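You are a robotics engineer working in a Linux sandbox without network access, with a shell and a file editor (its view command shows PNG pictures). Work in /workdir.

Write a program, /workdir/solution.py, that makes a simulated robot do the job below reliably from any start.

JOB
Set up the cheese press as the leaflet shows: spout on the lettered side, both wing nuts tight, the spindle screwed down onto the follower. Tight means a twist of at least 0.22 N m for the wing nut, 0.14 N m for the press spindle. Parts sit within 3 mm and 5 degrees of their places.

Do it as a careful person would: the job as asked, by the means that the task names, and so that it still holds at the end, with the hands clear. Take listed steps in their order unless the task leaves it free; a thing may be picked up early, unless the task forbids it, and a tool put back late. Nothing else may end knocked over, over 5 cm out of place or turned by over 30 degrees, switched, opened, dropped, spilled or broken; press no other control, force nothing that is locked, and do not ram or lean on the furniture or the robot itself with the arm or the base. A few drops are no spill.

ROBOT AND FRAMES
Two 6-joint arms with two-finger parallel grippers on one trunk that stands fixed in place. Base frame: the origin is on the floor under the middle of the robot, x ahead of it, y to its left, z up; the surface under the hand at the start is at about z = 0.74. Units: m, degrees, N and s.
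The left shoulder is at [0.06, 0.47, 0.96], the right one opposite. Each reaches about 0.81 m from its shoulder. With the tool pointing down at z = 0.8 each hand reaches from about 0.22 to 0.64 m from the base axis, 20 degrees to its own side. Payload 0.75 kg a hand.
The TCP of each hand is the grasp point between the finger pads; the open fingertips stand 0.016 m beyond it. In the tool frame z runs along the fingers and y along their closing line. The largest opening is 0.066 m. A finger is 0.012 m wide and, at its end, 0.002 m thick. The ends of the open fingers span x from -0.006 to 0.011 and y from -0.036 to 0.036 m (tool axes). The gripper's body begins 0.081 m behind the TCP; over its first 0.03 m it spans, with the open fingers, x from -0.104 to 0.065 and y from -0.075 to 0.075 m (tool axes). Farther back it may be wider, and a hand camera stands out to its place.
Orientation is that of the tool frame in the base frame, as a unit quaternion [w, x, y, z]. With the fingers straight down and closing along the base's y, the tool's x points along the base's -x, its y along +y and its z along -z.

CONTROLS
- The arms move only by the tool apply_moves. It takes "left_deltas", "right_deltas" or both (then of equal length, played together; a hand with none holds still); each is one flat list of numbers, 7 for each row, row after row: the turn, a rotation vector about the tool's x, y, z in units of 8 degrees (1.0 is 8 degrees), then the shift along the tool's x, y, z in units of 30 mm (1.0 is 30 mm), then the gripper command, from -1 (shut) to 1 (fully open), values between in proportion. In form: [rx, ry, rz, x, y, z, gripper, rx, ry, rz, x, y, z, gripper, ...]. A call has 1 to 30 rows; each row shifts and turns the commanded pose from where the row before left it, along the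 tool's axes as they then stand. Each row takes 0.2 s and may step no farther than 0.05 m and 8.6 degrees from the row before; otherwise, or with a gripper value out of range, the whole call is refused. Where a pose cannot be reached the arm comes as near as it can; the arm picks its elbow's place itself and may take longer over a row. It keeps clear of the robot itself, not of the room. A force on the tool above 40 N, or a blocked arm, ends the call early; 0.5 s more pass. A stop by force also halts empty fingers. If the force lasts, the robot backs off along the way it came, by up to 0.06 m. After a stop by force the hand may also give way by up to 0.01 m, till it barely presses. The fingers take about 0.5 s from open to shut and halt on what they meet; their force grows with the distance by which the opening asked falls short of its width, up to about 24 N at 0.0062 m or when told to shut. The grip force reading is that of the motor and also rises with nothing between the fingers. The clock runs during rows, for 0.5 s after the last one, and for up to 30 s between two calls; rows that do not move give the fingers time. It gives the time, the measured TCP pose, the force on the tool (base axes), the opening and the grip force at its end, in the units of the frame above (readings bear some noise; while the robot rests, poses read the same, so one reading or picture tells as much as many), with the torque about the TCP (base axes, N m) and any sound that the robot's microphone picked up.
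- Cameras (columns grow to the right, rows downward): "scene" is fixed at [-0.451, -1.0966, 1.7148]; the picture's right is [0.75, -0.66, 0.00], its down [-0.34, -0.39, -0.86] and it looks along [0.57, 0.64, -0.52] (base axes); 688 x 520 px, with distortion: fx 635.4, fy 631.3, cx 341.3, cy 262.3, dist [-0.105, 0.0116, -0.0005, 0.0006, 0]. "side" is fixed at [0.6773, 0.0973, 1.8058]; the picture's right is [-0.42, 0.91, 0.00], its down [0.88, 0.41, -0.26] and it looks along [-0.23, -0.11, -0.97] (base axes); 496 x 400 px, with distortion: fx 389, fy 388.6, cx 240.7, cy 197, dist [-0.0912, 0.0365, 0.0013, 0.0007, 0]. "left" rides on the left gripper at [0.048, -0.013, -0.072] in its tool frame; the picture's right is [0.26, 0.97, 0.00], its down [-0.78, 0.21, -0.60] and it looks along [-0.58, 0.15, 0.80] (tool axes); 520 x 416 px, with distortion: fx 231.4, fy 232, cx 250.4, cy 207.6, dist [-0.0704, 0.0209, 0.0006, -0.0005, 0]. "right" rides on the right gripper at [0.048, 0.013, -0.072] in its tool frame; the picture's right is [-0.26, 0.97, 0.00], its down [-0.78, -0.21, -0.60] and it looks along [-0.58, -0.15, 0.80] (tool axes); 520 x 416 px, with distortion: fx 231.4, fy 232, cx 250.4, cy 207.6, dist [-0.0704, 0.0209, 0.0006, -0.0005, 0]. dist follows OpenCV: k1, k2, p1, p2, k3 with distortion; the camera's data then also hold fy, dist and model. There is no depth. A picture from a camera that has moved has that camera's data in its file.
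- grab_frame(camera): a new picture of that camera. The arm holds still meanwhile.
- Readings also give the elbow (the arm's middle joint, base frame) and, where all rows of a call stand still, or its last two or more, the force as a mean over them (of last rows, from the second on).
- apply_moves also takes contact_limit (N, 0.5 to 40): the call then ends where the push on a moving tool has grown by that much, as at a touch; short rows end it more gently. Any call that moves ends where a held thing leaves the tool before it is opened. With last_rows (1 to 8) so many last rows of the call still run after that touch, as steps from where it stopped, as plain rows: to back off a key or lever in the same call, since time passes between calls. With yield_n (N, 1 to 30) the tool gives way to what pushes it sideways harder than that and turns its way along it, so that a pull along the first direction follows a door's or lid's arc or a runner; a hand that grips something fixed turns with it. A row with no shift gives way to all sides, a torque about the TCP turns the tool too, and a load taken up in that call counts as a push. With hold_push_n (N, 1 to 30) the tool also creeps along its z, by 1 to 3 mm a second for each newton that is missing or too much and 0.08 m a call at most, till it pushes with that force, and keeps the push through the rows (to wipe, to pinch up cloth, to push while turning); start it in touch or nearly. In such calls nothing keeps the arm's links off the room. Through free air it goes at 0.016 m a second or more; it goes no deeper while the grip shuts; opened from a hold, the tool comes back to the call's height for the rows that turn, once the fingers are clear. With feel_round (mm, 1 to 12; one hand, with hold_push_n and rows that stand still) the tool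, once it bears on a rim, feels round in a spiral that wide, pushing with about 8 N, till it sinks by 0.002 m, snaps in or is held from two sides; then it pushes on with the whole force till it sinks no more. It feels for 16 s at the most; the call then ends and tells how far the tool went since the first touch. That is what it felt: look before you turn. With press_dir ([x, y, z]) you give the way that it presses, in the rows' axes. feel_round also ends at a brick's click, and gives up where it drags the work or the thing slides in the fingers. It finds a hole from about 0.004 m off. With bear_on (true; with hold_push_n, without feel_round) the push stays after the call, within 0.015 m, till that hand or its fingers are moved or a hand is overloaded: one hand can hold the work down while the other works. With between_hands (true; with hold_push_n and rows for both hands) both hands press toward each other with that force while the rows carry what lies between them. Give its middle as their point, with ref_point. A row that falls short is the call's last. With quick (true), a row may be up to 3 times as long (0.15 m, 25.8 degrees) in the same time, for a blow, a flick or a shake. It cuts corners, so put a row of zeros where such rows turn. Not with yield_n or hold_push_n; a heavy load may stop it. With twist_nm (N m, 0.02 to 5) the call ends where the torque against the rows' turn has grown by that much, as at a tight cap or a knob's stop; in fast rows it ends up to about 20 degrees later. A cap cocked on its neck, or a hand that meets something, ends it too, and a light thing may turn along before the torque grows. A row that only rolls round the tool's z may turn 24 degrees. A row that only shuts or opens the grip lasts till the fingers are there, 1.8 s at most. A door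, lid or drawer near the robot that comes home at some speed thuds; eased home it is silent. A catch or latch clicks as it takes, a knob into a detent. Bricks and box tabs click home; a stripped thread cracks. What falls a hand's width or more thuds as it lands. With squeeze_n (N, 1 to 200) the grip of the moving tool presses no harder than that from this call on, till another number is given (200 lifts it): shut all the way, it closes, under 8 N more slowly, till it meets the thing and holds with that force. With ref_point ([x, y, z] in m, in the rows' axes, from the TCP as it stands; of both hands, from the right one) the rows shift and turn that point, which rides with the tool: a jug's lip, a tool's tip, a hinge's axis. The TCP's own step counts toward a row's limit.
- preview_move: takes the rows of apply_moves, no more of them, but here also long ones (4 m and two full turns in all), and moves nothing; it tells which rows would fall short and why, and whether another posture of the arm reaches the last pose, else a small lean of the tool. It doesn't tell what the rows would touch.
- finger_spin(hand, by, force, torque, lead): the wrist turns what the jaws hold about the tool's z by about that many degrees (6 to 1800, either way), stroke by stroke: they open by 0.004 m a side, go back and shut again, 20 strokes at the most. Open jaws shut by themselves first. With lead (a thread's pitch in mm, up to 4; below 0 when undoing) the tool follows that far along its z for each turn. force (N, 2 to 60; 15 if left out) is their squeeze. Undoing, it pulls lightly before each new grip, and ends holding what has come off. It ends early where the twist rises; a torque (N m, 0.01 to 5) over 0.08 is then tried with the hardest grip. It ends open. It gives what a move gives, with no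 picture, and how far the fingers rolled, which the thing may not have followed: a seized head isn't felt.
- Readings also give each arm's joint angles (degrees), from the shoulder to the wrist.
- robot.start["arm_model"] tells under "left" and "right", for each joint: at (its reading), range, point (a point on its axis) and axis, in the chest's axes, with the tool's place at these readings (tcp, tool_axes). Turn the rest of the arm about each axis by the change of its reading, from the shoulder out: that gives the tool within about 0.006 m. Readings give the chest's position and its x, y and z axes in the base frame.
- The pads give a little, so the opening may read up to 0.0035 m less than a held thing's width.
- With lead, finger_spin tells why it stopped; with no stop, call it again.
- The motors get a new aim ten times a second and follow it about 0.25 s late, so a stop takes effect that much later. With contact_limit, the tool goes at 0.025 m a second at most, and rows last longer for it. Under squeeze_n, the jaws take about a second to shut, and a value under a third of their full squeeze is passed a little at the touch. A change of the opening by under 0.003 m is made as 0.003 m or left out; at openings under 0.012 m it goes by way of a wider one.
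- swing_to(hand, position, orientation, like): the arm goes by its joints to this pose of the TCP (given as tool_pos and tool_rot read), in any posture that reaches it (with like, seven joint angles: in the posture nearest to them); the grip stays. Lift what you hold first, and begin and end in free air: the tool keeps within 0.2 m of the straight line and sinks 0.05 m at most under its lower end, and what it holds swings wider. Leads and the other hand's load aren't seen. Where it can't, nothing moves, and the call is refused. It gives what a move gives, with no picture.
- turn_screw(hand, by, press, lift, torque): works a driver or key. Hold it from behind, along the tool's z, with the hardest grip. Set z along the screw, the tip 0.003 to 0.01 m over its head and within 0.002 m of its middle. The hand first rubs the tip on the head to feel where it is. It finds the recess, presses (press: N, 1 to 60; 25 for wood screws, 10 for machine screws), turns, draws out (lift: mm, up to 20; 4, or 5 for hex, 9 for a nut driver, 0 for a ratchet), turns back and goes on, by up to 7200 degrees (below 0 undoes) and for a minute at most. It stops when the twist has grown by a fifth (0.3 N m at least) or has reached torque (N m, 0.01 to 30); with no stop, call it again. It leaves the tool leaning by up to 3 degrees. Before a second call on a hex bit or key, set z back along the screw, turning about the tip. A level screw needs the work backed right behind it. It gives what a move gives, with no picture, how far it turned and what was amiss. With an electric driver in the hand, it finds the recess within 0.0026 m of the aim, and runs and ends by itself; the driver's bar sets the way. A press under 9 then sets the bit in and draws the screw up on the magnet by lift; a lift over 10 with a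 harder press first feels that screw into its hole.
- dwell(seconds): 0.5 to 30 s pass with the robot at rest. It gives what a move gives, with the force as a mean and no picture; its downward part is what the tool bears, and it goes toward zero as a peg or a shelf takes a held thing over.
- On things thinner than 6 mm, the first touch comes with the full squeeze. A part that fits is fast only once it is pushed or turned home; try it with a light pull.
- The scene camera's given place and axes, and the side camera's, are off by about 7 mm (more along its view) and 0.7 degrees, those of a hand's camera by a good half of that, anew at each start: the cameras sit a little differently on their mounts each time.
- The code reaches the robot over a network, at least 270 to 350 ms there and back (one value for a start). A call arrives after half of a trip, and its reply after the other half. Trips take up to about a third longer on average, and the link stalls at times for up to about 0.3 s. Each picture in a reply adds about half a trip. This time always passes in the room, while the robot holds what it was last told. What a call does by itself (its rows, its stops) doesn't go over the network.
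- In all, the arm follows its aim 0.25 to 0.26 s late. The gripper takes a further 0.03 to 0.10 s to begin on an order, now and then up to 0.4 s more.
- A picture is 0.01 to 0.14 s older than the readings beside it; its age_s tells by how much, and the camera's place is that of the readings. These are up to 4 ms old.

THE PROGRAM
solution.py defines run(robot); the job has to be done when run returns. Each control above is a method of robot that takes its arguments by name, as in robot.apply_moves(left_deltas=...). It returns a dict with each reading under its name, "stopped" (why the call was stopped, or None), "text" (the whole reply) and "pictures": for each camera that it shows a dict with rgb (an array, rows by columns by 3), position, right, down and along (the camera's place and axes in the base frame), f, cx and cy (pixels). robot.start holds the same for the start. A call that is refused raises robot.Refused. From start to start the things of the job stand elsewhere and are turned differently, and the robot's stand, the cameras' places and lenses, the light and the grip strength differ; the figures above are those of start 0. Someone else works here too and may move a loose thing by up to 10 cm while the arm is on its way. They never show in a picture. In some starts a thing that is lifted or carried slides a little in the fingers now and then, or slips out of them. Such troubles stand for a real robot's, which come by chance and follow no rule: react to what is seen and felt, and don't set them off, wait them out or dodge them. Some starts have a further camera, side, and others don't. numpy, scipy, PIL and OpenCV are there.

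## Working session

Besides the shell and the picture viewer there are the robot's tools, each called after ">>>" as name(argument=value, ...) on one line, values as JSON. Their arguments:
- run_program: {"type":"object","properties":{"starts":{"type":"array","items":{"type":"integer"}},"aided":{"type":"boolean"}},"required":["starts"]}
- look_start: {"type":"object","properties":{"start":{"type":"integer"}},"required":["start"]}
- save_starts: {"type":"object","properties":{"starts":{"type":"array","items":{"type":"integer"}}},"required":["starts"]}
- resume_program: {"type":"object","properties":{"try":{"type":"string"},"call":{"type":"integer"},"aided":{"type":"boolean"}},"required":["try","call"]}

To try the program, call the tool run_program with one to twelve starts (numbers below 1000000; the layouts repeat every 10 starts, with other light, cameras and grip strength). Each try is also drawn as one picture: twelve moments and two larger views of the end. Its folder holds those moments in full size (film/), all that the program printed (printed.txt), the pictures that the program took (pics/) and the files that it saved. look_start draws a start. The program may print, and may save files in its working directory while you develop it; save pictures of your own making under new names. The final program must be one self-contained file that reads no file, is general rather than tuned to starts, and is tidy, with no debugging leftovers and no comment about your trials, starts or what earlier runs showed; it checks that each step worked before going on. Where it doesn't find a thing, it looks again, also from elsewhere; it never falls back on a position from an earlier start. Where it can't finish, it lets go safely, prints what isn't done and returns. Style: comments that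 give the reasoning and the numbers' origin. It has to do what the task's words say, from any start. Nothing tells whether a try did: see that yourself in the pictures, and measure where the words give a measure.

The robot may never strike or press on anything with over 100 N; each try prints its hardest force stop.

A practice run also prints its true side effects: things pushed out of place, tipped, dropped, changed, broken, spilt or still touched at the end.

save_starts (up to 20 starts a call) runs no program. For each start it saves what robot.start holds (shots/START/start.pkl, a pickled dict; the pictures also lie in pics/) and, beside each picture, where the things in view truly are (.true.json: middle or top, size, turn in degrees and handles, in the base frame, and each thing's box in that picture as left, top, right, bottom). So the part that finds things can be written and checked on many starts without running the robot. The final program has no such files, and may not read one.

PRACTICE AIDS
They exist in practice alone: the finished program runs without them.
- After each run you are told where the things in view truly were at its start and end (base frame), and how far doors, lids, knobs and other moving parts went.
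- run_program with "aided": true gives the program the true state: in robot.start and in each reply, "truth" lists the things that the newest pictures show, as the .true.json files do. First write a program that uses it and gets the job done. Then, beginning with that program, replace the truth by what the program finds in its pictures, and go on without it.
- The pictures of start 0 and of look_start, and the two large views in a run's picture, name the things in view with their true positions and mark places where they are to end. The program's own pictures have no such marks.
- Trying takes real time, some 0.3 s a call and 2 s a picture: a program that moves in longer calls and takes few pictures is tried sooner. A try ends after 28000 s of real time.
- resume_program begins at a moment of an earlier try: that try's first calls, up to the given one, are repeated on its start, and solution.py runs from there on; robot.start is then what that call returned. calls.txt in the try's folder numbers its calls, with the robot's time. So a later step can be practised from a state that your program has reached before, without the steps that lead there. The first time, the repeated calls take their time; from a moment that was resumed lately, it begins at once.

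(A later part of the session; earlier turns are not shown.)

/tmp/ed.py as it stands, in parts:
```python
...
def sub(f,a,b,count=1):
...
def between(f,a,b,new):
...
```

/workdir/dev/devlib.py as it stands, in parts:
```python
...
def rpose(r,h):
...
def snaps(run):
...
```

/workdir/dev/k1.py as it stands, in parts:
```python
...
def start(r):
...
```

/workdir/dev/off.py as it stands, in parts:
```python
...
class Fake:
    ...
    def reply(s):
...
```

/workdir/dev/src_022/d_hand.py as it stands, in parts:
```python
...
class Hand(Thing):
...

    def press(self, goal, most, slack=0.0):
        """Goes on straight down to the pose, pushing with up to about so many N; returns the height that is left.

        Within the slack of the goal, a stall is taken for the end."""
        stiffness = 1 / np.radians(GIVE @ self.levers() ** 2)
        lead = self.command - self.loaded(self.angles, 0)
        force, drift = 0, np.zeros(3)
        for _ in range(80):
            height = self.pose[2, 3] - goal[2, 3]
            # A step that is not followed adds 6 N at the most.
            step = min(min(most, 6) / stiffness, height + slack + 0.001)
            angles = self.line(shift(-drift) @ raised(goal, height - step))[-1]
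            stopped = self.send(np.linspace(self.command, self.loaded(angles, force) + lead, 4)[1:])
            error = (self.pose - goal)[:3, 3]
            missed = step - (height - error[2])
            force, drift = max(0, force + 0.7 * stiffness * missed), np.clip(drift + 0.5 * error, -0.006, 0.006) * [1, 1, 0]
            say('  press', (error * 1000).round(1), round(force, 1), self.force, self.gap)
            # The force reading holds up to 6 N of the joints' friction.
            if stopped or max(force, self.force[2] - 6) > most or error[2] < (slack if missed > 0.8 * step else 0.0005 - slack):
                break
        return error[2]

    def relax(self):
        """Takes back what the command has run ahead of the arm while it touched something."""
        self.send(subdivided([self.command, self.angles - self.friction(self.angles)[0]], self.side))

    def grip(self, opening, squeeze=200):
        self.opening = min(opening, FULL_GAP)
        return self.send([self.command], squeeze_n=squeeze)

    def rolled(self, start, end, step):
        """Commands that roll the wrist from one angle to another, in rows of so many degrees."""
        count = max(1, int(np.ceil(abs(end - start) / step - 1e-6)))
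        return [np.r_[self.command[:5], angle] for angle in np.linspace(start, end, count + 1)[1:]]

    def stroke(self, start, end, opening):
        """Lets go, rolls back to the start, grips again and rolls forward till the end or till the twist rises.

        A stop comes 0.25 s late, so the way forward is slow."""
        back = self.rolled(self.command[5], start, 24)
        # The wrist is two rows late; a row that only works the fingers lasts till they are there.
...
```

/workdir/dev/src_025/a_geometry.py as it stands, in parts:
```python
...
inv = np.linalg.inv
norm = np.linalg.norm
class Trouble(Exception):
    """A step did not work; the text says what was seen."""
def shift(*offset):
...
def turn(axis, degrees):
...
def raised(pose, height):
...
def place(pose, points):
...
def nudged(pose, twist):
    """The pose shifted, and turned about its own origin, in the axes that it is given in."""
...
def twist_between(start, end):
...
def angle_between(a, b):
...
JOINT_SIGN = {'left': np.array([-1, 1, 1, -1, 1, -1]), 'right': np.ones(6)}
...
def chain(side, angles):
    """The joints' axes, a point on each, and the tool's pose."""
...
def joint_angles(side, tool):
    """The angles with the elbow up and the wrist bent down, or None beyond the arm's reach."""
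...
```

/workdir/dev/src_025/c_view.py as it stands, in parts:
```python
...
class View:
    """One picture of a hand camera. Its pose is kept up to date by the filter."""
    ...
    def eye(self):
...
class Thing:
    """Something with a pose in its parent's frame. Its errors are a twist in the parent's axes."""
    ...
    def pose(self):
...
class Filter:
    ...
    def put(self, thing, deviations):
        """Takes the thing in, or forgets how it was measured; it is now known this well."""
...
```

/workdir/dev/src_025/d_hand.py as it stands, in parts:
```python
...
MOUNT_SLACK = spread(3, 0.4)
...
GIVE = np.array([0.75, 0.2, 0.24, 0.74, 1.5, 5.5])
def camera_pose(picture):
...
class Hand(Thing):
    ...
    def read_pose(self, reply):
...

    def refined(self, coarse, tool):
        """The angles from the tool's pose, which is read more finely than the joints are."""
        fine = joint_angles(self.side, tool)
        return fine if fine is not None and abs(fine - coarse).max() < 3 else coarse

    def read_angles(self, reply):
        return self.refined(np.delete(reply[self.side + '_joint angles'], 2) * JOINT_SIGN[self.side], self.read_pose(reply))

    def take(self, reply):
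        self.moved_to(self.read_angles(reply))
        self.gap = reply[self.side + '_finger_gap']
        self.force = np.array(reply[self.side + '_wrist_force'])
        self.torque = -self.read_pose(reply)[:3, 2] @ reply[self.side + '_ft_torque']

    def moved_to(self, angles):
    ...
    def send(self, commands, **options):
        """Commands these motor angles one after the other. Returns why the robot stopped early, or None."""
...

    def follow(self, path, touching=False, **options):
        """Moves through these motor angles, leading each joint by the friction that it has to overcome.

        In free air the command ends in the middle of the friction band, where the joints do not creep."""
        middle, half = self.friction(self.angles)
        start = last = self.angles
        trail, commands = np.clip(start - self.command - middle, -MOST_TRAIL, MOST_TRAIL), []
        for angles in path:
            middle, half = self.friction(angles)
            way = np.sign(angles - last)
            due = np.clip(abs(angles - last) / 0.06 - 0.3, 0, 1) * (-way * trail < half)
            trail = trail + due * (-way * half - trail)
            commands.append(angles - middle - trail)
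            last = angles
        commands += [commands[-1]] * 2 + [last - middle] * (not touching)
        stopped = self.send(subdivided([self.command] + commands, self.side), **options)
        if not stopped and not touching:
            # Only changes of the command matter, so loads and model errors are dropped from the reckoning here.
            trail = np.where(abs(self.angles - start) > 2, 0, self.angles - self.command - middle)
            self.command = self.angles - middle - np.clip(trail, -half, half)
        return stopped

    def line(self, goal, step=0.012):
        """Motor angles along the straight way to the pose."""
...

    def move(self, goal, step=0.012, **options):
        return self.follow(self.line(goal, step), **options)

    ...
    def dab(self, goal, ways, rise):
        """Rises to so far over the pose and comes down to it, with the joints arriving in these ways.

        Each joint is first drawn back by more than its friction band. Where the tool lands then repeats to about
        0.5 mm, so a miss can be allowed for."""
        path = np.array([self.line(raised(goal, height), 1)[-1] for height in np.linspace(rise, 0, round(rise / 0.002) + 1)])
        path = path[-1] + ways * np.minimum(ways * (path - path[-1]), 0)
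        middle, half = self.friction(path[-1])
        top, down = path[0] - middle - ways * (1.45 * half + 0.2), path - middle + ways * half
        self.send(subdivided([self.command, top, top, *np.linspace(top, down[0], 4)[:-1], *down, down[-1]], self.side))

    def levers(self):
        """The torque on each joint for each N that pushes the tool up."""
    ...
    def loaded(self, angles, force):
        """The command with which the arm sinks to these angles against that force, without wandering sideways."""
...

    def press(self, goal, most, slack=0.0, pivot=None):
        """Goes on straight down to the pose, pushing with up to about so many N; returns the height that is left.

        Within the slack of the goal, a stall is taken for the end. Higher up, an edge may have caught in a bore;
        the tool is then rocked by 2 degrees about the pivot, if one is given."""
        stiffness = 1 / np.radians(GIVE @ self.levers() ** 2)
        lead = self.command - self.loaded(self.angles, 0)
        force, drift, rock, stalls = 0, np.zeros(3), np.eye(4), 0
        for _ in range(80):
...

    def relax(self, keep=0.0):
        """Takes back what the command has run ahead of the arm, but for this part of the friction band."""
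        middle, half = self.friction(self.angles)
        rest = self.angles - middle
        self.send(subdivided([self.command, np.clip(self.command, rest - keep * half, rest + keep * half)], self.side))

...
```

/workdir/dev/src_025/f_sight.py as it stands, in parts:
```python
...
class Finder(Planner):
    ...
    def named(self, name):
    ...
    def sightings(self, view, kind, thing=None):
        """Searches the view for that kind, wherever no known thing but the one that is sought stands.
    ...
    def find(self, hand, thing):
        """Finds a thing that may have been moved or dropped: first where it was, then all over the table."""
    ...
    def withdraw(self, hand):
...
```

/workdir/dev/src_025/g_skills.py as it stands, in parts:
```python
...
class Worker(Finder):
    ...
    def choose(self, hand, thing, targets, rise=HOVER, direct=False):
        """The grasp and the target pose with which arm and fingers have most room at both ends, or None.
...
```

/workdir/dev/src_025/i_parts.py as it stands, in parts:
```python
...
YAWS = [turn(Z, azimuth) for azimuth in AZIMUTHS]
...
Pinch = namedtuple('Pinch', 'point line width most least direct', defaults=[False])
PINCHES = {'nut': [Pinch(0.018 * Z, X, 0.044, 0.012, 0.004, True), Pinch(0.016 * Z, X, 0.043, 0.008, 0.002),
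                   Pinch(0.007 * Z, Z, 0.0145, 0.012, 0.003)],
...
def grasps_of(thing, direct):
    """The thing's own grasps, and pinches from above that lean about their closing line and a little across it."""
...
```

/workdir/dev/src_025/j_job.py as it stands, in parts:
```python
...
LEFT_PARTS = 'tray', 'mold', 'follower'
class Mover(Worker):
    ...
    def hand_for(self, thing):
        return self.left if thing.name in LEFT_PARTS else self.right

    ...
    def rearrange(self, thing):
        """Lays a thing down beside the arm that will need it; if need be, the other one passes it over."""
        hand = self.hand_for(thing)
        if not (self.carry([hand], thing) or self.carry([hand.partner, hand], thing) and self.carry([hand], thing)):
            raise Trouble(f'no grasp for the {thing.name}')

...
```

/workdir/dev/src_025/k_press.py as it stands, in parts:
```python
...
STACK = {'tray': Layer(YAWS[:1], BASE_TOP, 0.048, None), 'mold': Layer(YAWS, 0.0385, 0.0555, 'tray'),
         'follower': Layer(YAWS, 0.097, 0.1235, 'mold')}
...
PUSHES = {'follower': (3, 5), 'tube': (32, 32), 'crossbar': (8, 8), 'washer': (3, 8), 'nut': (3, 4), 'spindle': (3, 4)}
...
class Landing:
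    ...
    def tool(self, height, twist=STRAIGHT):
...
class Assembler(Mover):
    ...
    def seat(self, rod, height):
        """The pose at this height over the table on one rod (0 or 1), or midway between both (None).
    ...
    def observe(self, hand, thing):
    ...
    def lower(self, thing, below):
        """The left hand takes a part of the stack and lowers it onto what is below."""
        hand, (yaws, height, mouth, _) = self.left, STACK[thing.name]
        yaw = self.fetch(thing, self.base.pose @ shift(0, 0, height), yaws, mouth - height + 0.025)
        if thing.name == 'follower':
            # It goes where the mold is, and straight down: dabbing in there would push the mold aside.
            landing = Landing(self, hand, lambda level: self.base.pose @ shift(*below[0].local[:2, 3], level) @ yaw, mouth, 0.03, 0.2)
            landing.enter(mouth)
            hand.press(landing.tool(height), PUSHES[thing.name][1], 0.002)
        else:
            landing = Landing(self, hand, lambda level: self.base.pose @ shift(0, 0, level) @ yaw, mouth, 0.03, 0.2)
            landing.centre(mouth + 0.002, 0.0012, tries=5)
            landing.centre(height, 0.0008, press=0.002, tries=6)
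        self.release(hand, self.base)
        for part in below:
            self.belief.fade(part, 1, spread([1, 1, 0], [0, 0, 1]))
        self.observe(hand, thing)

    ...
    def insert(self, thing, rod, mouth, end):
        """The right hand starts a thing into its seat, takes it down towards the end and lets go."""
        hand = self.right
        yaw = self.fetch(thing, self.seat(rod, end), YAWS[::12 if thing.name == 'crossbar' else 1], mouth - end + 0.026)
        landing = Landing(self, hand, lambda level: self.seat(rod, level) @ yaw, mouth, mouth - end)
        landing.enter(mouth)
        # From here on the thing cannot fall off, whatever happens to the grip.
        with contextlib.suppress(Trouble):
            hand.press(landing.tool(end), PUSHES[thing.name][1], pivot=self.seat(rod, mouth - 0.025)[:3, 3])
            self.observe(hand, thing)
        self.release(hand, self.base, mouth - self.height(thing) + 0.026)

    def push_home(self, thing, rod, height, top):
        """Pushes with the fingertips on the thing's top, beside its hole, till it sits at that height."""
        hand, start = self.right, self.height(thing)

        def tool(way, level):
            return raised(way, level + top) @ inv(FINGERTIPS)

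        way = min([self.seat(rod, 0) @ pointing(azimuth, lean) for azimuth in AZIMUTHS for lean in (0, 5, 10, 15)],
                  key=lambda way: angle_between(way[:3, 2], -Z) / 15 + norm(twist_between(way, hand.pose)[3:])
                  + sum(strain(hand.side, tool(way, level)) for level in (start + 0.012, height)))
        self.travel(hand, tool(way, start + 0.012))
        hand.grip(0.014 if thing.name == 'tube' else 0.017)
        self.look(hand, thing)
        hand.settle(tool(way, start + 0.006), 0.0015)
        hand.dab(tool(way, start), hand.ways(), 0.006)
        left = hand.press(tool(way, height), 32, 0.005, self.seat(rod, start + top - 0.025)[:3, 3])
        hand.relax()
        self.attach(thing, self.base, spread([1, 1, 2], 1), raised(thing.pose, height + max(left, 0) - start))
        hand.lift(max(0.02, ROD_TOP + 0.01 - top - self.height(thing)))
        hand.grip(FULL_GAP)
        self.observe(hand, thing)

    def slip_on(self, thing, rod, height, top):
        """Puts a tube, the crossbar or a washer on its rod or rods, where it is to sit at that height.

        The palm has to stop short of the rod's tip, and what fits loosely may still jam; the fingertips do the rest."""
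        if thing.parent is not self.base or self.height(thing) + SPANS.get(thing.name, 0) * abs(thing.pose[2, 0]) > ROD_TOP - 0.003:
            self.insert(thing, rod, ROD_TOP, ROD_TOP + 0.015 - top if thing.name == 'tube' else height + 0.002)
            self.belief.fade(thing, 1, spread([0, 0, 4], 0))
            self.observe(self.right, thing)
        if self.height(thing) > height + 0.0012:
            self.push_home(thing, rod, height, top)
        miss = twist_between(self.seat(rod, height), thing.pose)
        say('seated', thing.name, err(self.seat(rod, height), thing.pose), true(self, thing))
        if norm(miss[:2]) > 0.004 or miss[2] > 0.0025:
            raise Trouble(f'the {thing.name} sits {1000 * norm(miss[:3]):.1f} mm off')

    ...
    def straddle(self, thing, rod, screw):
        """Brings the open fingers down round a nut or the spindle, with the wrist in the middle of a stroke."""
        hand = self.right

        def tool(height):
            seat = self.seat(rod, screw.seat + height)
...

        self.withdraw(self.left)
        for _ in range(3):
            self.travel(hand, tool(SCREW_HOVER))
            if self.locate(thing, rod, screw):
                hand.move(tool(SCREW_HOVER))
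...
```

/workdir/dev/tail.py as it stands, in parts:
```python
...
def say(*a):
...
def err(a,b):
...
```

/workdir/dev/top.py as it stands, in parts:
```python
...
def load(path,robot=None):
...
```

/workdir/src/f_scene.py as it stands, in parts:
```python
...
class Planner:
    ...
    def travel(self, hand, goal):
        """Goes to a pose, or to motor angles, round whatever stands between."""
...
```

```bash
cd /workdir; cat > dev/p5.py <<'EOF'
from top import *
def go(run,side):
    L=pickle.load(open(f'/workdir/runs/{run}/log.pkl','rb'));J=load(f'/workdir/runs/{run}/found.state');h=getattr(J,side);D=[]
    E=np.array([twist_between(chain(side,np.delete(r[side+'_joint angles'],2)*JOINT_SIGN[side])[2],rpose(r,side)) for n,k,r in L if n=='apply_moves' and side+'_deltas' in k])
    print(run,side,'read - chain(coarse): mean',(E[:,:3].mean(0)*1000).round(2),np.degrees(E[:,3:].mean(0)).round(2),'sd',(E[:,:3].std(0)*1000).round(2))
    for s in snaps(run):
        c=s['call']
        if s['side']==side and L[c-1][0]=='grab_frame' and L[c-1][1]['camera']==side:
            b=max(i for i in range(c-1) if L[i][0]=='apply_moves')
            D.append((rpose(L[b][2],side),camera_pose(json.load(open(s['file'][:-4]+'.json'))),c-2-b))
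    T=np.array([d[0] for d in D]);C=np.array([d[1] for d in D]);e=np.array([twist_between(t@h.read_mount,c) for t,c in zip(T,C)])
    A=np.concatenate([np.c_[t[:3,:3],np.eye(3)] for t in T]);x=np.linalg.lstsq(A,e[:,:3].ravel(),rcond=None)[0];r=norm((e[:,:3].ravel()-A@x).reshape(-1,3),axis=1)*1000
    late=np.array([d[2] for d in D])>0
    print('   world',(x[3:]*1000).round(2),'late',late.sum(),np.percentile(r[late],[50,90,100]).round(2),'prompt',np.percentile(r[~late],[50,90,99,100]).round(2))
for run in ('025_start62','025_start61','025_start67','025_start60'):
    for side in ('right','left'): go(run,side)
EOF
cd dev; python3 p5.py; sed -n '/^class Linkage/,/^class [A-Z][a-z]*[:(].*xx/p' ../src/*.py | head -50; grep -n "creep\|read_mount" ../src/*.py
```

```text
025_start62 right read - chain(coarse): mean [-0.24 -0.19  0.21] [ 0.01 -0.   -0.04] sd [0.28 0.28 0.31]
   world [ 0.35  1.04 -0.11] late 22 [0.28 0.38 0.52] prompt [0.26 0.41 0.82 1.2 ]
025_start62 left read - chain(coarse): mean [-0.21  0.19  0.19] [-0.02 -0.    0.04] sd [0.3  0.28 0.38]
   world [ 1.23  0.11 -0.12] late 93 [0.24 0.39 0.58] prompt [0.23 0.38 0.52 0.54]
025_start61 right read - chain(coarse): mean [-0.25 -0.23  0.21] [ 0.01 -0.   -0.04] sd [0.29 0.25 0.32]
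   world [ 0.69  1.13 -0.09] late 31 [0.24 0.39 0.48] prompt [0.29 0.48 0.91 1.4 ]
025_start61 left read - chain(coarse): mean [-0.18  0.17  0.2 ] [-0.03  0.01  0.05] sd [0.3  0.25 0.38]
   world [ 1.44 -0.18 -0.17] late 75 [0.26 0.54 0.73] prompt [0.24 0.44 0.57 0.59]
025_start67 right read - chain(coarse): mean [-0.21 -0.24  0.15] [ 0.01  0.   -0.04] sd [0.28 0.28 0.32]
   world [ 1.11 -0.56 -0.08] late 25 [0.22 0.39 0.44] prompt [0.26 0.46 0.64 0.89]
025_start67 left read - chain(coarse): mean [-0.25  0.15  0.17] [-0.02  0.02  0.04] sd [0.3  0.27 0.36]
   world [-0.11 -1.29 -0.23] late 121 [0.26 0.34 1.08] prompt [0.25 0.42 0.66 0.73]
025_start60 right read - chain(coarse): mean [-0.22 -0.21  0.22] [ 0.02  0.   -0.03] sd [0.28 0.26 0.33]
   world [ 0.86  0.71 -0.03] late 27 [0.23 0.31 0.4 ] prompt [0.28 0.52 1.49 2.16]
025_start60 left read - chain(coarse): mean [-0.27  0.14  0.22] [-0.03 -0.01  0.04] sd [0.26 0.28 0.4 ]
   world [ 1.2  -0.56 -0.22] late 123 [0.2  0.33 0.45] prompt [0.29 0.46 0.84 0.97]
class Linkage(Thing):
    """An arm's true tool pose. Each joint is off its reading by an offset, a sag and a play that gravity takes up."""
    unknowns = 18
    # In degrees, and degrees for each N m: the sizes that the robot's description and calibration pictures give.
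    SPREAD = np.array([1, 1, 1, 2.5, 2.5, 2.5, 0, 0.06, 0.1, 0.6, 0.6, 0.6, 0, 0, 0, 0.12, 0.12, 0.12])

    def __init__(self, side):
        super().__init__(side + ' arm')
        self.side, self.errors = side, np.zeros(18)

    def basis(self, angles):
        torques = gravity_torques(self.side, angles)
        return np.hstack([np.eye(6), np.diag(torques), np.diag(np.tanh(torques / 0.05))])

    def set(self, angles):
        self.angles, self.terms = angles, self.basis(angles)
        self.correct(0)

    def effect(self, about):
        return np.radians(np.hstack([np.cross(self.axes, about - self.pivots), self.axes]).T) @ self.terms

    def correct(self, step):
        self.errors = self.errors + step
        self.axes, self.pivots, self.local = chain(self.side, self.angles + self.terms @ self.errors)


class Filter:
    """One Kalman filter for both arms' errors, the cameras' mounts and all parts' poses."""

    def __init__(self):
        self.slots, self.covariance = {}, np.zeros((0, 0))

    def put(self, thing, deviations):
        """Takes the thing in, or forgets how it was measured; it is now known this well."""
        if thing not in self.slots:
            self.slots[thing] = slice(len(self.covariance), len(self.covariance) + thing.unknowns)
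            self.covariance = np.pad(self.covariance, (0, thing.unknowns))
        self.fade(thing, 0, deviations)
        return thing

    def fade(self, thing, keep, deviations):
        slot = self.slots[thing]
        self.covariance[slot] *= keep
        self.covariance[:, slot] *= keep
        self.covariance[slot, slot] += np.diag(np.square(deviations))

    def effect(self, thing, about):
        matrix = np.zeros((6, len(self.covariance)))
        while thing:
            matrix[:, self.slots[thing]] = thing.effect(about)
../src/d_hand.py:28:        self.read_mount = inv(self.read_pose(robot.start)) @ camera_pose(robot.start['pictures'][side])
../src/d_hand.py:29:        self.camera = belief.put(Thing(side + ' camera', None, self, self.read_mount), MOUNT_SLACK)
../src/d_hand.py:64:        """An arm at rest creeps by some millimetres, so its angles are taken anew from the camera's place."""
../src/d_hand.py:66:        self.moved_to(self.refined(self.angles, camera_pose(picture) @ inv(self.read_mount)))
../src/d_hand.py:123:        In free air the command ends in the middle of the friction band, where the joints do not creep."""
../src/j_job.py:88:        The rod creeps out of the pads as it turns between them, unless the pull is along their closing line."""
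../src/j_job.py:111:                creep = np.mean(np.cos(np.radians(azimuths - course)) ** 2) + abs(swing - turned) / 120
../src/j_job.py:112:                options.append((max(strain(hand.side, tool) for tool in tools[::2]) + 0.6 * creep,
../src/j_job.py:132:            creep = norm(self.rods()[index] - (hand.pose @ shift(0, 0, -0.004))[:2, 3])
../src/j_job.py:133:            say('drag', err(tool, hand.pose), 'corr', err(guess, base.pose), 'creep', round(creep * 1000, 1), hand.gap, hand.force)
../src/j_job.py:134:            if stopped or not 0.003 < hand.gap < 0.011 or creep > 0.008:
../src/l_run.py:42:        """A laden base is only dragged if it has to be, since the tray creeps on it."""
```

```bash
cd /workdir/dev; python3 - <<'EOF'
from ed import *
import inspect,ed
print(inspect.getsource(ed))
EOF
grep -n "class Thing" -A22 ../src/c_view.py; sed -n '/    def find_top/,$p' ../src/f_sight.py; sed -n '/    def watch/,/    def find_top/p' ../src/f_sight.py | tail -n +8; cat > u8.py <<'EOF'
from u6 import *
J=load('/workdir/runs/025_start62/nut1.state');J.left.partner,J.right.partner=J.right,J.left
J.withdraw=lambda h:None
nut=[t for t in J.named('nut') if not t.parent][0]
for foot in (-120,-90,-60,-43,-28,0,30,60,90):
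    out=[]
    for roll,tilt in ((0,90),(3,90),(-3,90),(5,89),(-5,89),(8,90),(-8,90),(17,90),(0,102),(0,85)):
        nut.local=shift(.51,-.527,.7503)@turn(Z,foot+180)@turn(Y,tilt)@turn(Z,90+roll)
        c=J.choose(J.right,nut,[J.seat(1,.195)@y for y in YAWS],.036,True);out.append((len(grasps_of(nut,True)),c and round(angle_between((c[1]@c[0].local)[:3,2],-Z))))
    print(foot,out)
EOF
python3 u8.py
```

```text
import re
def sub(f,a,b,count=1):
    p='/workdir/src/'+f;s=open(p).read();assert s.count(a)>=1,(f,a);assert count!=1 or s.count(a)==1,(f,a,s.count(a));open(p,'w').write(s.replace(a,b))
def between(f,a,b,new):
    p='/workdir/src/'+f;s=open(p).read();assert s.count(a)==1,(f,a);i=s.index(a);j=s.index(b,i+1) if b else len(s);open(p,'w').write(s[:i]+new+s[j:])

183:class Thing:
184-    """Something with a pose in its parent's frame. Its errors are a twist in the parent's axes."""
185-    unknowns, lost = 6, False
186-
187-    def __init__(self, name, shape=None, parent=None, local=np.eye(4)):
188-        self.name, self.shape, self.parent, self.local = name, shape, parent, local
189-
190-    @property
191-    def pose(self):
192-        return self.parent.pose @ self.local if self.parent else self.local
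193-
194-    def effect(self, about):
195-        """The twist about that point of the room which each of the unknowns causes."""
196-        axes = self.parent.pose[:3, :3] if self.parent else np.eye(3)
197-        return np.block([[axes, cross_matrix(self.pose[:3, 3] - about) @ axes], [np.zeros((3, 3)), axes]])
198-
199-    def correct(self, step):
200-        self.local = nudged(self.local, step)
201-
202-
203-class Linkage(Thing):
204-    """An arm's true tool pose. Each joint is off its reading by an offset, a sag and a play that gravity takes up."""
205-    unknowns = 18
    def find_top(self, hand, thing):
        """Turns the thing's frame over unless its mark shows on the face that is towards the camera."""
        mark, play, least = TOP_MARKS[thing.name]
        view = self.look_at(hand, thing, distance=0.14 + 0.04 * (thing.name == 'tray'), side=thing.pose[:3, 2] + 1.1 * Z)
        shown, hidden = sorted((np.eye(4), shift(0, 0, BAR_HEIGHT) @ turn(Y, 180)),
                               key=lambda flip: angle_between((thing.pose @ flip)[:3, 2], view.eye - thing.pose[:3, 3]))
        pose = nudged(thing.pose @ shown, view.fit(thing.shape, thing.pose @ shown, np.diag(spread(1.5, 1) ** 2)).twist)
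        fit = view.fit(mark, pose, np.diag(spread(play, 0.7 * play) ** 2))
        say('top', thing.name, fit.points, fit.quality, angle_between(pose[:3, 2], view.eye - pose[:3, 3]), true(self, thing))
        thing.local = thing.local @ (shown if fit.quality > least else hidden)

    def marks(self, face):
        """How much the shade varies where the lettering would be if the base stood so; None if no hand sees there."""
        spots = grid(np.arange(-0.112, -0.04, 0.001), [-BASE_HALF[1]], np.arange(0.009, 0.02, 0.001))
        for hand in sorted(self.hands, key=lambda hand: norm(place(self.base.pose @ face, spots[0]) - SHOULDER[hand.side])):
            with contextlib.suppress(Trouble):
                self.withdraw(hand.partner)
                pose = self.base.pose @ face
                view = self.look_at(hand, self.base, place(pose, spots.mean(0)), 0.13, 0.6 * Z - pose[:3, 1])
                pose = self.base.pose @ face
                points, eye = place(pose, spots), place(inv(pose), view.eye) - spots.mean(0)
                hidden = np.any([shape.hides(place(inv(at), points), place(inv(at), view.eye), 0.003)
                                 for shape, at in self.blockers(self.base, view)], 0) | ~view.free(view.project(points))
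                say('marks', hand.side, eye, hidden.mean())
                # Letters run together at less than 0.5 px a mm.
                if hidden.mean() < 0.4 and -eye[1] * view.focal[0] / (eye @ eye) > 500:
                    shade = np.log(view.sample(view.project(points)).mean(1) + 8).reshape(-1, 11)
                    return np.median(abs(shade - cv2.blur(shade, (1, 9))).ravel()[~hidden])
        return None

    def read_lettering(self):
        """Turns the base's frame round if the lettering is on its other long side."""
        faces = sorted((np.eye(4), HALF_TURN), key=lambda face: -(self.base.pose @ face)[0, 1])
        marks = [self.marks(face) for face in faces]
        say('lettering', marks)
        if marks == [None, None]:
            raise Trouble('neither long side of the base can be seen')
        self.base.local = self.base.local @ faces[np.argmax([LETTERED if mark is None else mark for mark in marks])]
        self.tips = [self.belief.put(Thing('tip', SHAPES['tip'], self.base, shift(sign * ROD_X, 0, ROD_TOP)),
                                     spread([0.7, 0.7, 0.3], 0.05)) for sign in SIGNS]

    def withdraw(self, hand):
        if abs(hand.angles - rest_angles(hand.side)).max() > 5:
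            self.travel(hand, rest_angles(hand.side))


            return self.withdraw(other)
        self.travel(other, angles)

    def find(self, hand, thing):
        """Finds a thing that may have been moved or dropped: first where it was, then all over the table."""
        def views():
            eyes = []
            for distance in (0.16, 0.28, 0.25):
                with contextlib.suppress(Trouble):
                    yield self.look_at(hand, thing, distance=distance + thing.shape.radius, avoid=eyes)
                    eyes.append(hand.camera.pose[:3, 3])
            for each, scatter in itertools.product((hand, hand.partner), (0, 1)):
                for view in self.tour(each, scatter):
                    yield self.look(each, view=view)

        for view in views():
            found, last, eye = self.sightings(view, thing.name, thing), thing.pose, view.eye
            if found:
                self.adopt(thing, max(found, key=lambda sighting: sighting.merit))
                if norm((thing.pose - last)[:3, 3]) > 0.02:
                    # A new place has to hold up from another side.
                    view = self.look_at(self.nearest_hands(thing)[0], thing, avoid=[eye])
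                    if not shows(view, thing):
                        self.attach(thing, None, NUDGED, last)
                        continue
            if found or view.fits.get(thing, 0) > thing.shape.trust + 0.1:
                if thing.name in TOP_MARKS:
                    self.find_top(hand, thing)
                thing.lost = False
                return
        raise Trouble(f'the {thing.name} is nowhere to be seen')

    def find_top(self, hand, thing):
-120 [(42, 85), (32, 85), (32, 85), (30, 84), (30, 84), (2, 90), (2, 90), (0, None), (32, 92), (42, 80)]
-90 [(42, 85), (32, 85), (32, 85), (30, 84), (30, 79), (2, 90), (2, 90), (0, None), (32, 87), (42, 80)]
-60 [(42, 85), (32, 85), (32, 85), (30, 84), (30, 84), (2, 90), (2, 90), (0, None), (32, 92), (42, 85)]
-43 [(42, 85), (32, 85), (32, 90), (30, 84), (30, 89), (2, 90), (2, 90), (0, None), (32, 92), (42, 85)]
-28 [(42, 85), (32, 85), (32, 90), (30, 84), (30, 89), (2, 90), (2, 90), (0, None), (32, 92), (42, 85)]
0 [(42, 85), (32, 85), (32, 90), (30, 84), (30, 89), (2, 90), (2, 90), (0, None), (32, 92), (42, 85)]
30 [(42, 85), (32, 85), (32, 85), (30, 84), (30, 89), (2, 90), (2, 90), (0, None), (32, 92), (42, 85)]
60 [(42, 85), (32, 85), (32, 85), (30, 84), (30, 84), (2, 90), (2, 90), (0, None), (32, 87), (42, 80)]
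90 [(42, 85), (32, 85), (32, 85), (30, 84), (30, 84), (2, 90), (2, 90), (0, None), (32, 87), (42, 80)]
```

```bash
cd /workdir; sed -n 1,174p src/e_find.py
```

```text
# ---------------------------------------------------------- finding things

def grid(*axes):
    return np.array(list(itertools.product(*axes)))


def round_about(radius, *heights):
    return np.array([place(turn(Z, angle), np.array([radius, 0, z])) for z in heights for angle in range(0, 360, 40)])


# Colours are log(red / green), log(blue / green) and log(green), each less the table's, which takes out the light
# and the camera's cast: their measured mean and spread. Then points that show in that colour, the part of the edges
# that fits at the least when the pose is right, the ways in which the thing can lie (turns about x and about its own
# axis), and by how many degrees it may be off these. Large things come first, since they calibrate the arms.
Looks = namedtuple('Looks', 'colour spread core quality rests tumble', defaults=([(0, 0)], 0))
LOOKS = {
    'base': Looks((0.35, -0.1, 0.27), (0.06, 0.07, 0.25),
                  grid(np.linspace(-0.11, 0.11, 6), (-0.07, -0.02, 0.02, 0.07), [BASE_TOP]), 0.78),
    'board': Looks((0.36, -0.09, -0.25), (0.07, 0.08, 0.35),
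                   grid(np.linspace(-0.1, 0.1, 6), (-0.08, -0.02, 0.02, 0.08), [BOARD_TOP]), 0.68),
    'leaflet': Looks((0.29, 0.08, 0.55), (0.08, 0.1, 0.3),
                     np.array([(x, 0.506 * z, z) for x in np.linspace(-0.2, 0.2, 7) for z in (0.006, 0.085, 0.16)]), 0.6),
    'mold': Looks((0.22, 0.05, 0.22), (0.08, 0.12, 0.35), round_about(0.043, 0.01, 0.045, 0.08), 0.72),
    'tray': Looks((0.19, 0.15, 0.28), (0.06, 0.07, 0.3),
                  np.vstack([round_about(0.052, 0.01), round_about(0.03, 0.003),
                             grid(both(0.005), (-0.075, -0.088, -0.1), [0.008])]), 0.6),
    'crossbar': Looks((0.59, -0.25, -0.12), (0.08, 0.09, 0.3), grid(np.linspace(-0.11, 0.11, 8), both(0.011), [0.015]), 0.8),
    'follower': Looks((0.57, -0.19, -0.3), (0.08, 0.11, 0.3),
                      np.vstack([round_about(0.038, 0.006), round_about(0.013, 0.04)]), 0.72),
    'tube': Looks((0.27, 0, -0.4), (0.12, 0.15, 0.5), grid([0], [0], np.linspace(0.01, 0.115, 8)), 0.8),
    'washer': Looks((-0.22, 0.58, -0.3), (0.16, 0.18, 0.35), round_about(0.009, 0.003), 0.7),
    'nut': Looks((0.39, -0.85, -0.1), (0.13, 0.28, 0.6),
                 np.array([(sign * x, 0, z) for sign in SIGNS
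                           for x, z in ((0.004, 0.004), (0.004, 0.011), (0.012, 0.011), (0.018, 0.012), (0.018, 0.018))]),
                 0.68, [(0, 0), (90, 0), (90, -17), (90, 17), (126, 0)], 8),
    'spindle': Looks((0.2, 0.2, -1), (0.14, 0.14, 0.45), round_about(0.015, 0.064), 0.66, [(90, 0), (73, 0), (180, 0)], 2)}
# The turns about x in which the things that stood at the start can also come to rest once they have been dropped.
FALLEN = {'tube': 90, 'crossbar': 90, 'mold': 90, 'follower': 126.7, 'tray': 180}
PAIRS = 'tube', 'washer', 'nut'
# The middle of the part of the table that the arms reach, and its half widths.
FIELD = (0.53, -0.03), (0.36, 0.68)


def fallen_looks(kind):
    looks = LOOKS[kind]
    if kind not in FALLEN:
        return looks
    return looks._replace(rests=[(0, 0), (FALLEN[kind], 0)], tumble=2, quality=min(looks.quality, 0.7))


@functools.lru_cache(None)
def template(shape, bearing, height):
    """48 of the edge points that show from this direction (in steps of 15 degrees), and a point beside each."""
    eye = shape.middle + place(turn(Z, 15 * bearing) @ turn(Y, -15 * height), 0.3 * X)
    points, ways = shape.outline(eye)
    seen = np.flatnonzero(~shape.hides(points, eye))
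    some = seen[np.linspace(0, len(seen) - 1, 48).astype(int)]
    return np.array([points[some], points[some] + 1e-4 * ways[some]])


def placed(poses, points):
    """The points, or a set of points for each, under each of many poses."""
    return points @ poses[:, :3, :3].swapaxes(1, 2) + poses[:, None, :3, 3]


# A thing found: how convincing it is, the view, and its pose in the camera's frame.
Sighting = namedtuple('Sighting', 'merit view local')


class Search:
    """Looks for one kind of thing in one picture: colours suggest poses, edges and colours together pick the best."""

    def __init__(self, view, kind, looks, known, chance):
        self.view, self.kind, self.shape, self.looks, self.known, self.chance = view, kind, SHAPES[kind], looks, known, chance
        self.plates = [thing for thing in known if thing.name in PLATES and (self.shape.radius < 0.07 or looks.tumble)]
        self.likeness = np.exp(-(((view.colours() - self.looks.colour) / self.looks.spread) ** 2).sum(2) / 3)
        self.bordered = view.bordered(self.likeness, 0.3)

    def middles(self, poses):
        return placed(poses, self.shape.middle[None])[:, 0]

    def settled(self, poses):
        """The poses lowered onto the table, or onto the base, the board or a stand on it where they are over one."""
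        floor = np.full(len(poses), TABLE)
        for plate in self.plates:
            over = place(inv(plate.pose), self.middles(poses))[:, :2]
            floor[(abs(over) < PLATES[plate.name][0]).all(1)] = TABLE + PLATES[plate.name][1]
            if (plate.name, self.kind) == ('board', 'washer'):
                floor[norm(over[:, None] - STANDS, axis=2).min(1) < 0.016] = TABLE + STAND_TOP
        poses[:, 2, 3] = floor - ((poses[:, 2, :3] @ self.shape.skin[::3].T).min(1) if self.looks.tumble else 0)
        return poses

    def suggestions(self, count=4000):
        """Poses that put some point of the core on some pixel of the right colour, over the table."""
        pixels = grid(*[np.arange(1, size, 2) for size in self.view.size])
        weights = cv2.erode(self.likeness * ~self.view.covered, np.ones((2, 2)))[pixels[:, 1], pixels[:, 0]] ** 3
        spots = self.view.at_height(pixels, TABLE + self.shape.middle[2])
        weights = weights * (abs(spots[:, :2] - FIELD[0]) < FIELD[1]).all(1) + 1e-12
        pixels = pixels[self.chance.choice(len(pixels), count, p=weights / weights.sum())]
        rests = np.array(self.looks.rests)[self.chance.integers(len(self.looks.rests), size=count)]
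        poses = np.tile(np.eye(4), (count, 1, 1))
        poses[:, :3, :3] = Rotation.from_euler('ZXZ', np.c_[self.chance.uniform(0, 360, count), rests], True).as_matrix()
        core = self.looks.core[self.chance.integers(len(self.looks.core), size=(count, 1))]
        for _ in range(3):
            points = placed(self.settled(poses), core)[:, 0]
            poses[:, :3, 3] += self.view.at_height(pixels, points[:, 2:]) - points
        return self.settled(poses[(abs(poses[:, :2, 3] - FIELD[0]) < FIELD[1]).all(1)])

    def colour_scores(self, poses):
        index = self.view.index(self.view.project(placed(poses, self.looks.core)))
        return self.bordered[index[..., 1], index[..., 0]].mean(1) / 255

    def scores(self, poses, level=0):
        x, y, z = (np.einsum('nij,ni->nj', poses[:, :3, :3], self.view.eye - poses[:, :3, 3]) - self.shape.middle).T
        steps = (np.degrees([np.arctan2(y, x), np.arctan2(z, np.hypot(x, y))]) / 15).round().astype(int).T
        points = np.array([template(self.shape, *step) for step in steps.tolist()])
        pixels, beside = (self.view.project(placed(poses, points[:, k])) for k in (0, 1))
        return self.view.edge_scores(pixels, (beside - pixels)[..., ::-1] * [1, -1], level) + 0.7 * self.colour_scores(poses)

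    def improved(self, poses):
        """Scatters copies round the best poses, ever more closely; returns the best score and pose."""
        pixel = norm(self.view.eye - poses[0, :3, 3]) / self.view.focal[0]
        for width, level in ((5, 2), (4, 2), (3, 1), (2, 1), (1.3, 0), (0.8, 0)):
            copies = poses[self.chance.integers(len(poses), size=200)]
            middles = self.middles(copies)
            turns = self.chance.normal(size=(200, 3)) * [self.looks.tumble / 20, self.looks.tumble / 20, 1]
            turns *= min(0.3, width * pixel / self.shape.radius)
            copies[:, :3, :3] = Rotation.from_rotvec(turns).as_matrix() @ copies[:, :3, :3]
            copies[:, :3, 3] += middles - self.middles(copies) + self.chance.normal(0, 0.7 * width * pixel, (200, 3))
            poses = np.vstack([poses, self.settled(copies)])
            scores = self.scores(poses, level)
            poses = poses[np.argsort(-scores)[:8]]
        return scores.max(), poses[0]

    def vacant(self, pose, least):
        middle = place(pose, self.shape.middle)
        return all(norm(middle - place(thing.pose, thing.shape.middle)) > 0.016
                   and clearance(self.shape, pose, thing.shape, thing.pose, 0) > least
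                   for thing in self.known if thing not in self.plates)

    def candidates(self):
        """The best poses from a few different places and turns, best first."""
        poses, results = self.suggestions(), []
        colours = self.colour_scores(poses)
        poses = poses[np.argsort(-colours)[:min(1500, (colours > 0.35).sum())]]
        poses = poses[np.argsort(-self.scores(poses, 2))] if len(poses) else poses
        while len(poses) and len(results) < 5:
            apart = norm(placed(poses, self.looks.core) - place(poses[0], self.looks.core), axis=2).mean(1) / self.shape.radius
            away = norm(self.middles(poses) - self.middles(poses[:1]), axis=1) / self.shape.radius
            if self.vacant(poses[0], -0.012):
                results.append(self.improved(poses[apart < 0.3][:8]))
                poses = poses[(apart > 0.3) & ((away > 0.5) | (len(results) < 3))]
            else:
                poses = poses[away > 0.3]
        return [pose for _, pose in sorted(results, key=lambda result: -result[0]) if self.vacant(pose, -0.006)]

    def sightings(self, slack, riders):
        """The candidates whose edges truly fit, given so much slack; whole, near and clear ones count most.

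        The riders are the things that sit on the one that is sought."""
        found, blockers = [], [(thing.shape, thing.pose) for thing in self.known]
        for pose in self.candidates()[:3]:
            eye = place(inv(pose), self.view.eye)
            if norm(eye) < 0.48 + self.shape.radius:
                fit = self.view.fit(self.shape, pose, np.diag(slack ** 2),
                                    blockers + [(rider.shape, pose @ rider.local) for rider in riders])
                pose = nudged(pose, fit.twist)
                shown = fit.points / np.sum(~self.shape.hides(self.shape.outline(eye)[0], eye))
                if fit.quality > self.looks.quality and shown > 0.45:
                    merit = fit.quality + self.scores(pose[None])[0] + 0.3 * shown - norm(eye)
                    found.append(Sighting(merit, self.view, inv(self.view.camera.pose) @ pose))
        return found
```

```bash
cd /workdir/dev; python3 - <<'EOF'
from ed import *
# readings only
sub('d_hand.py','''        """An arm at rest creeps by some millimetres, so its angles are taken anew from the camera's place."""
        picture = self.robot.grab_frame(camera=self.side)['pictures'][self.side]
        self.moved_to(self.refined(self.angles, camera_pose(picture) @ inv(self.read_mount)))
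        view = View(picture, self.camera)
''','''        """The camera's given place is off by a millimetre or two in the room's axes, so it goes by the arm's readings."""
        view = View(self.robot.grab_frame(camera=self.side)['pictures'][self.side], self.camera)
''')
sub('d_hand.py','''        self.read_mount = inv(self.read_pose(robot.start)) @ camera_pose(robot.start['pictures'][side])
        self.camera = belief.put(Thing(side + ' camera', None, self, self.read_mount), MOUNT_SLACK)
''','''        mount = inv(self.read_pose(robot.start)) @ camera_pose(robot.start['pictures'][side])
        self.camera = belief.put(Thing(side + ' camera', None, self, mount), MOUNT_SLACK)
''')
between('d_hand.py','    def refined(self','    def take(self, reply)','''    def read_angles(self, reply):
        """The angles from the tool's pose, which is read more finely than the joints are."""
        coarse = np.delete(reply[self.side + '_joint angles'], 2) * JOINT_SIGN[self.side]
        fine = joint_angles(self.side, self.read_pose(reply))
        return fine if fine is not None and abs(fine - coarse).max() < 3 else coarse

''')
sub('d_hand.py','''    def follow(self, path, touching=False, **options):
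        """Moves through these motor angles, leading each joint by the friction that it has to overcome.

        In free air the command ends in the middle of the friction band, where the joints do not creep."""''','''    def follow(self, path, touching=False, load=0):
        """Moves through these motor angles, leading each joint by its friction and by a downward push of so many N.

        In free air the command ends in the middle of the friction band, where the joints do not creep."""''')
sub('d_hand.py','commands.append(angles - middle - trail)','commands.append(angles - middle - trail - GIVE * self.levers() * load)')
sub('d_hand.py','self.side), **options)\n        if not stopped and not touching','self.side))\n        if not stopped and not touching')
sub('d_hand.py','''    def move(self, goal, step=0.012, **options):
        return self.follow(self.line(goal, step), **options)''','''    def move(self, goal, step=0.012, touching=False):
        return self.follow(self.line(goal, step), touching)''')
between('d_hand.py','    def press(self','    def relax(self','''    def press(self, goal, most, slack=0.0):
        """Goes on straight down to the pose, pushing with up to about so many N; returns the height that is left.

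        Within the slack of the goal, a stall is taken for the end."""
        stiffness = 1 / np.radians(GIVE @ self.levers() ** 2)
        lead = self.command - self.loaded(self.angles, 0)
        force, drift = 0, np.zeros(3)
        for _ in range(80):
            height = self.pose[2, 3] - goal[2, 3]
            # A step that is not followed adds 6 N at the most.
            step = min(min(most, 6) / stiffness, height + slack + 0.001)
            aim = raised(goal, height - step)
            command = self.loaded(self.line(shift(-drift) @ aim)[-1], force) + lead
            stopped = self.send(np.linspace(self.command, command, 4)[1:])
            left = self.pose[2, 3] - goal[2, 3]
            stalled, needed = height - left < 0.2 * step, max(0, force + 0.7 * stiffness * (step - height + left))
            drift = np.clip(drift + 0.5 * (self.pose - aim)[:3, 3], -0.006, 0.006) * [1, 1, 0]
            say('  press', ((self.pose - goal)[:3, 3] * 1000).round(1), round(force, 1), self.force, self.gap)
            # The force reading holds up to 6 N of the joints' friction, and at 40 N the robot backs off.
            if needed < force or needed < most and self.force[2] < min(most + 6, 28):
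                force = needed
            elif stalled:
                break
            if stopped or left < (slack if stalled else 0.0005 - slack):
                break
        return left

    def work_down(self, goal, most, slack=0.0):
        """Presses a bore down its rod; returns the height that is left.

        A bore that runs along one side catches on the step where the thread ends, and a harder push only pins it there.
        So it is then swept to and fro across the middle, each time another way and, for a tight fit, under more load."""
        left = self.press(goal, most, slack)
        for attempt in range(8):
            if left < max(slack, 0.003):
                break
            self.relax()
            level = raised(goal, self.pose[2, 3] - goal[2, 3])
            sway = np.r_[place(turn(Z, 75 * attempt), 0.003 * X), 0, 0, np.radians((attempt + 1) % 3 - 1)]
            poses = [nudged(raised(level, 0.0005 - 0.003 * part), sway * np.sin(3 * np.pi * part)) for part in np.linspace(0, 1, 16)]
            self.follow([self.line(pose)[-1] for pose in [*poses, raised(level, -0.004)]], True, attempt * most / 12)
            say('SWEEP', attempt, err(level, self.pose), self.force)
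            left = self.press(goal, most, slack)
        return left

''')
sub('k_press.py',"hand.press(landing.tool(end), PUSHES[thing.name][1], pivot=self.seat(rod, mouth - 0.025)[:3, 3])","hand.work_down(landing.tool(end), PUSHES[thing.name][1])")
sub('k_press.py',"left = hand.press(tool(way, height), 32, 0.005, self.seat(rod, start + top - 0.025)[:3, 3])","left = hand.work_down(tool(way, height), 32, 0.005)")
# the other hand takes over
sub('c_view.py','unknowns, lost = 6, False','unknowns, lost, swapped = 6, False, False')
sub('j_job.py',"return self.left if thing.name in LEFT_PARTS else self.right","return self.left if (thing.name in LEFT_PARTS) != thing.swapped else self.right")
sub('j_job.py','''if need be, the other one passes it over."""
''','''if need be, the other one passes it over.

        Where that cannot be done either, the other arm has to take over."""
''')
sub('j_job.py',"""            raise Trouble(f'no grasp for the {thing.name}')""","""            thing.swapped = not thing.swapped
            raise Trouble(f'no grasp for the {thing.name}')""")
sub('k_press.py','''        """The left hand takes a part of the stack and lowers it onto what is below."""
        hand, (yaws, height, mouth, _) = self.left, STACK[thing.name]''','''        """Takes a part of the stack and lowers it onto what is below."""
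        hand, (yaws, height, mouth, _) = self.hand_for(thing), STACK[thing.name]''')
sub('k_press.py','''        """The right hand starts a thing into its seat, takes it down towards the end and lets go."""
        hand = self.right
''','''        """Starts a thing into its seat, takes it down towards the end and lets go."""
        hand = self.hand_for(thing)
''')
sub('k_press.py','''            self.withdraw(self.left)
            self.find(hand, thing)
            self.insert''','''            self.withdraw(self.hand_for(thing).partner)
            self.find(self.hand_for(thing), thing)
            self.insert''')
sub('k_press.py',"self.observe(self.right, thing)","self.observe(self.hand_for(thing), thing)")
sub('k_press.py',"""        self.travel(hand, tool(way, start + 0.012))
""","""        if thing.swapped:
            self.withdraw(self.left)
        self.travel(hand, tool(way, start + 0.012))
""")
# a pose that still fits well is kept
sub('f_sight.py',"""            found, last, eye = self.sightings(view, thing.name, thing), thing.pose, view.eye
""","""            # A pose that still fits well rests on more pictures than a new one would.
            last, eye, margin = thing.pose, view.eye, view.fits.get(thing, 0) - thing.shape.trust
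            found = margin < 0.2 and self.sightings(view, thing.name, thing)
""")
sub('f_sight.py',"if found or view.fits.get(thing, 0) > thing.shape.trust + 0.1:","if found or margin > 0.1:")
between('i_parts.py',"PINCHES = {","           'tube'","""PINCHES = {'nut': [Pinch(0.018 * Z, X, 0.044, 0.012, 0.003, True), Pinch(0.016 * Z, X, 0.043, 0.008, 0.002),
                   Pinch(0.007 * Z, Z, 0.0145, 0.012, 0.003), Pinch(0.007 * Z, Z, 0.0145, -0.003, -0.005)],
           'spindle': [*[Pinch(0.064 * Z, yaw[:3, 0], 0.04, 0.012, 0.003, True) for yaw in YAWS[:12:3]],
                       *[Pinch(z * Z, yaw[:3, 0], width, 0.008, 0.003) for z, width in ((0.034, 0.01), (0.012, 0.008))
                         for yaw in YAWS[:12:3]],
                       Pinch(0.0637 * Z, Z, 0.02, -0.007, -0.012)],
""")
EOF
grep -n "settle(.*point\|relax([^)]\|\.move(.*=" ../src/*.py | cut -c1-140; python3 lint.py x; python3 u6.py; python3 u8.py | head -1
```

```text
../src/d_hand.py:157:    def settle(self, goal, within=0.001, point=np.zeros(3), tries=6):
../src/d_hand.py:241:    def relax(self, keep=0.0):
../src/j_job.py:42:        hand.move(raised(tool, max(0, TABLE - lowest) - 0.002), 0.005, touching=True)
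../src/j_job.py:129:            stopped = hand.move(tool, touching=True)
unused ['Dev', 'base64', 'io', 'run', 'save_state', 'truth_pose', 'zlib']
unused methods ['persistent_id', 'persistent_load']
nut [0.381 0.173 0.75 ] tilt 91 foot heading 87 x.z 0.16
  of 208 Counter({0.0145: 172, 0.043: 30, 0.044: 6})
   left 184 [(12.7, 0.0145, 0.0, 177.0, 0.35), (12.7, 0.0145, 0.0, -3.0, 0.21), (12.4, 0.0145, 5.0, -3.0, 0.34), (12.3, 0.0145, 5.0, 177.0, 0.2), (12.2, 0.0145, 5.0, 177.0, 0.39)]
   right 0 []
nut [ 0.429 -0.329  0.749] tilt 89 foot heading 135 x.z 0.33
  of 169 Counter({0.0145: 169})
   left 0 []
   right 135 [(5.2, 0.0145, 18.0, 11.0, 0.78), (5.2, 0.0145, 14.0, -1.0, 0.51), (5.0, 0.0145, 11.0, -19.0, 0.35), (4.6, 0.0145, 10.0, -45.0, 0.25), (4.5, 0.0145, 46.0, 31.0, 1.09)]
spindle [ 0.649 -0.17   0.761] tilt 90 foot heading -163 x.z -0.01
  of 418 Counter({0.04: 126, 0.008: 116, 0.01: 92, 0.02: 84})
   left 0 []
   right 25 [(12.0, 0.008, 35.0, 17.0, 1.48), (11.9, 0.008, 30.0, 17.0, 1.72), (10.1, 0.008, 36.0, 0.0, 1.17), (8.1, 0.008, 40.0, 17.0, 1.38), (7.7, 0.01, 40.0, 17.0, 1.63)]
-120 [(42, 85), (42, 85), (42, 85), (42, 84), (42, 84), (16, 85), (16, 85), (0, None), (40, 92), (42, 80)]
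```

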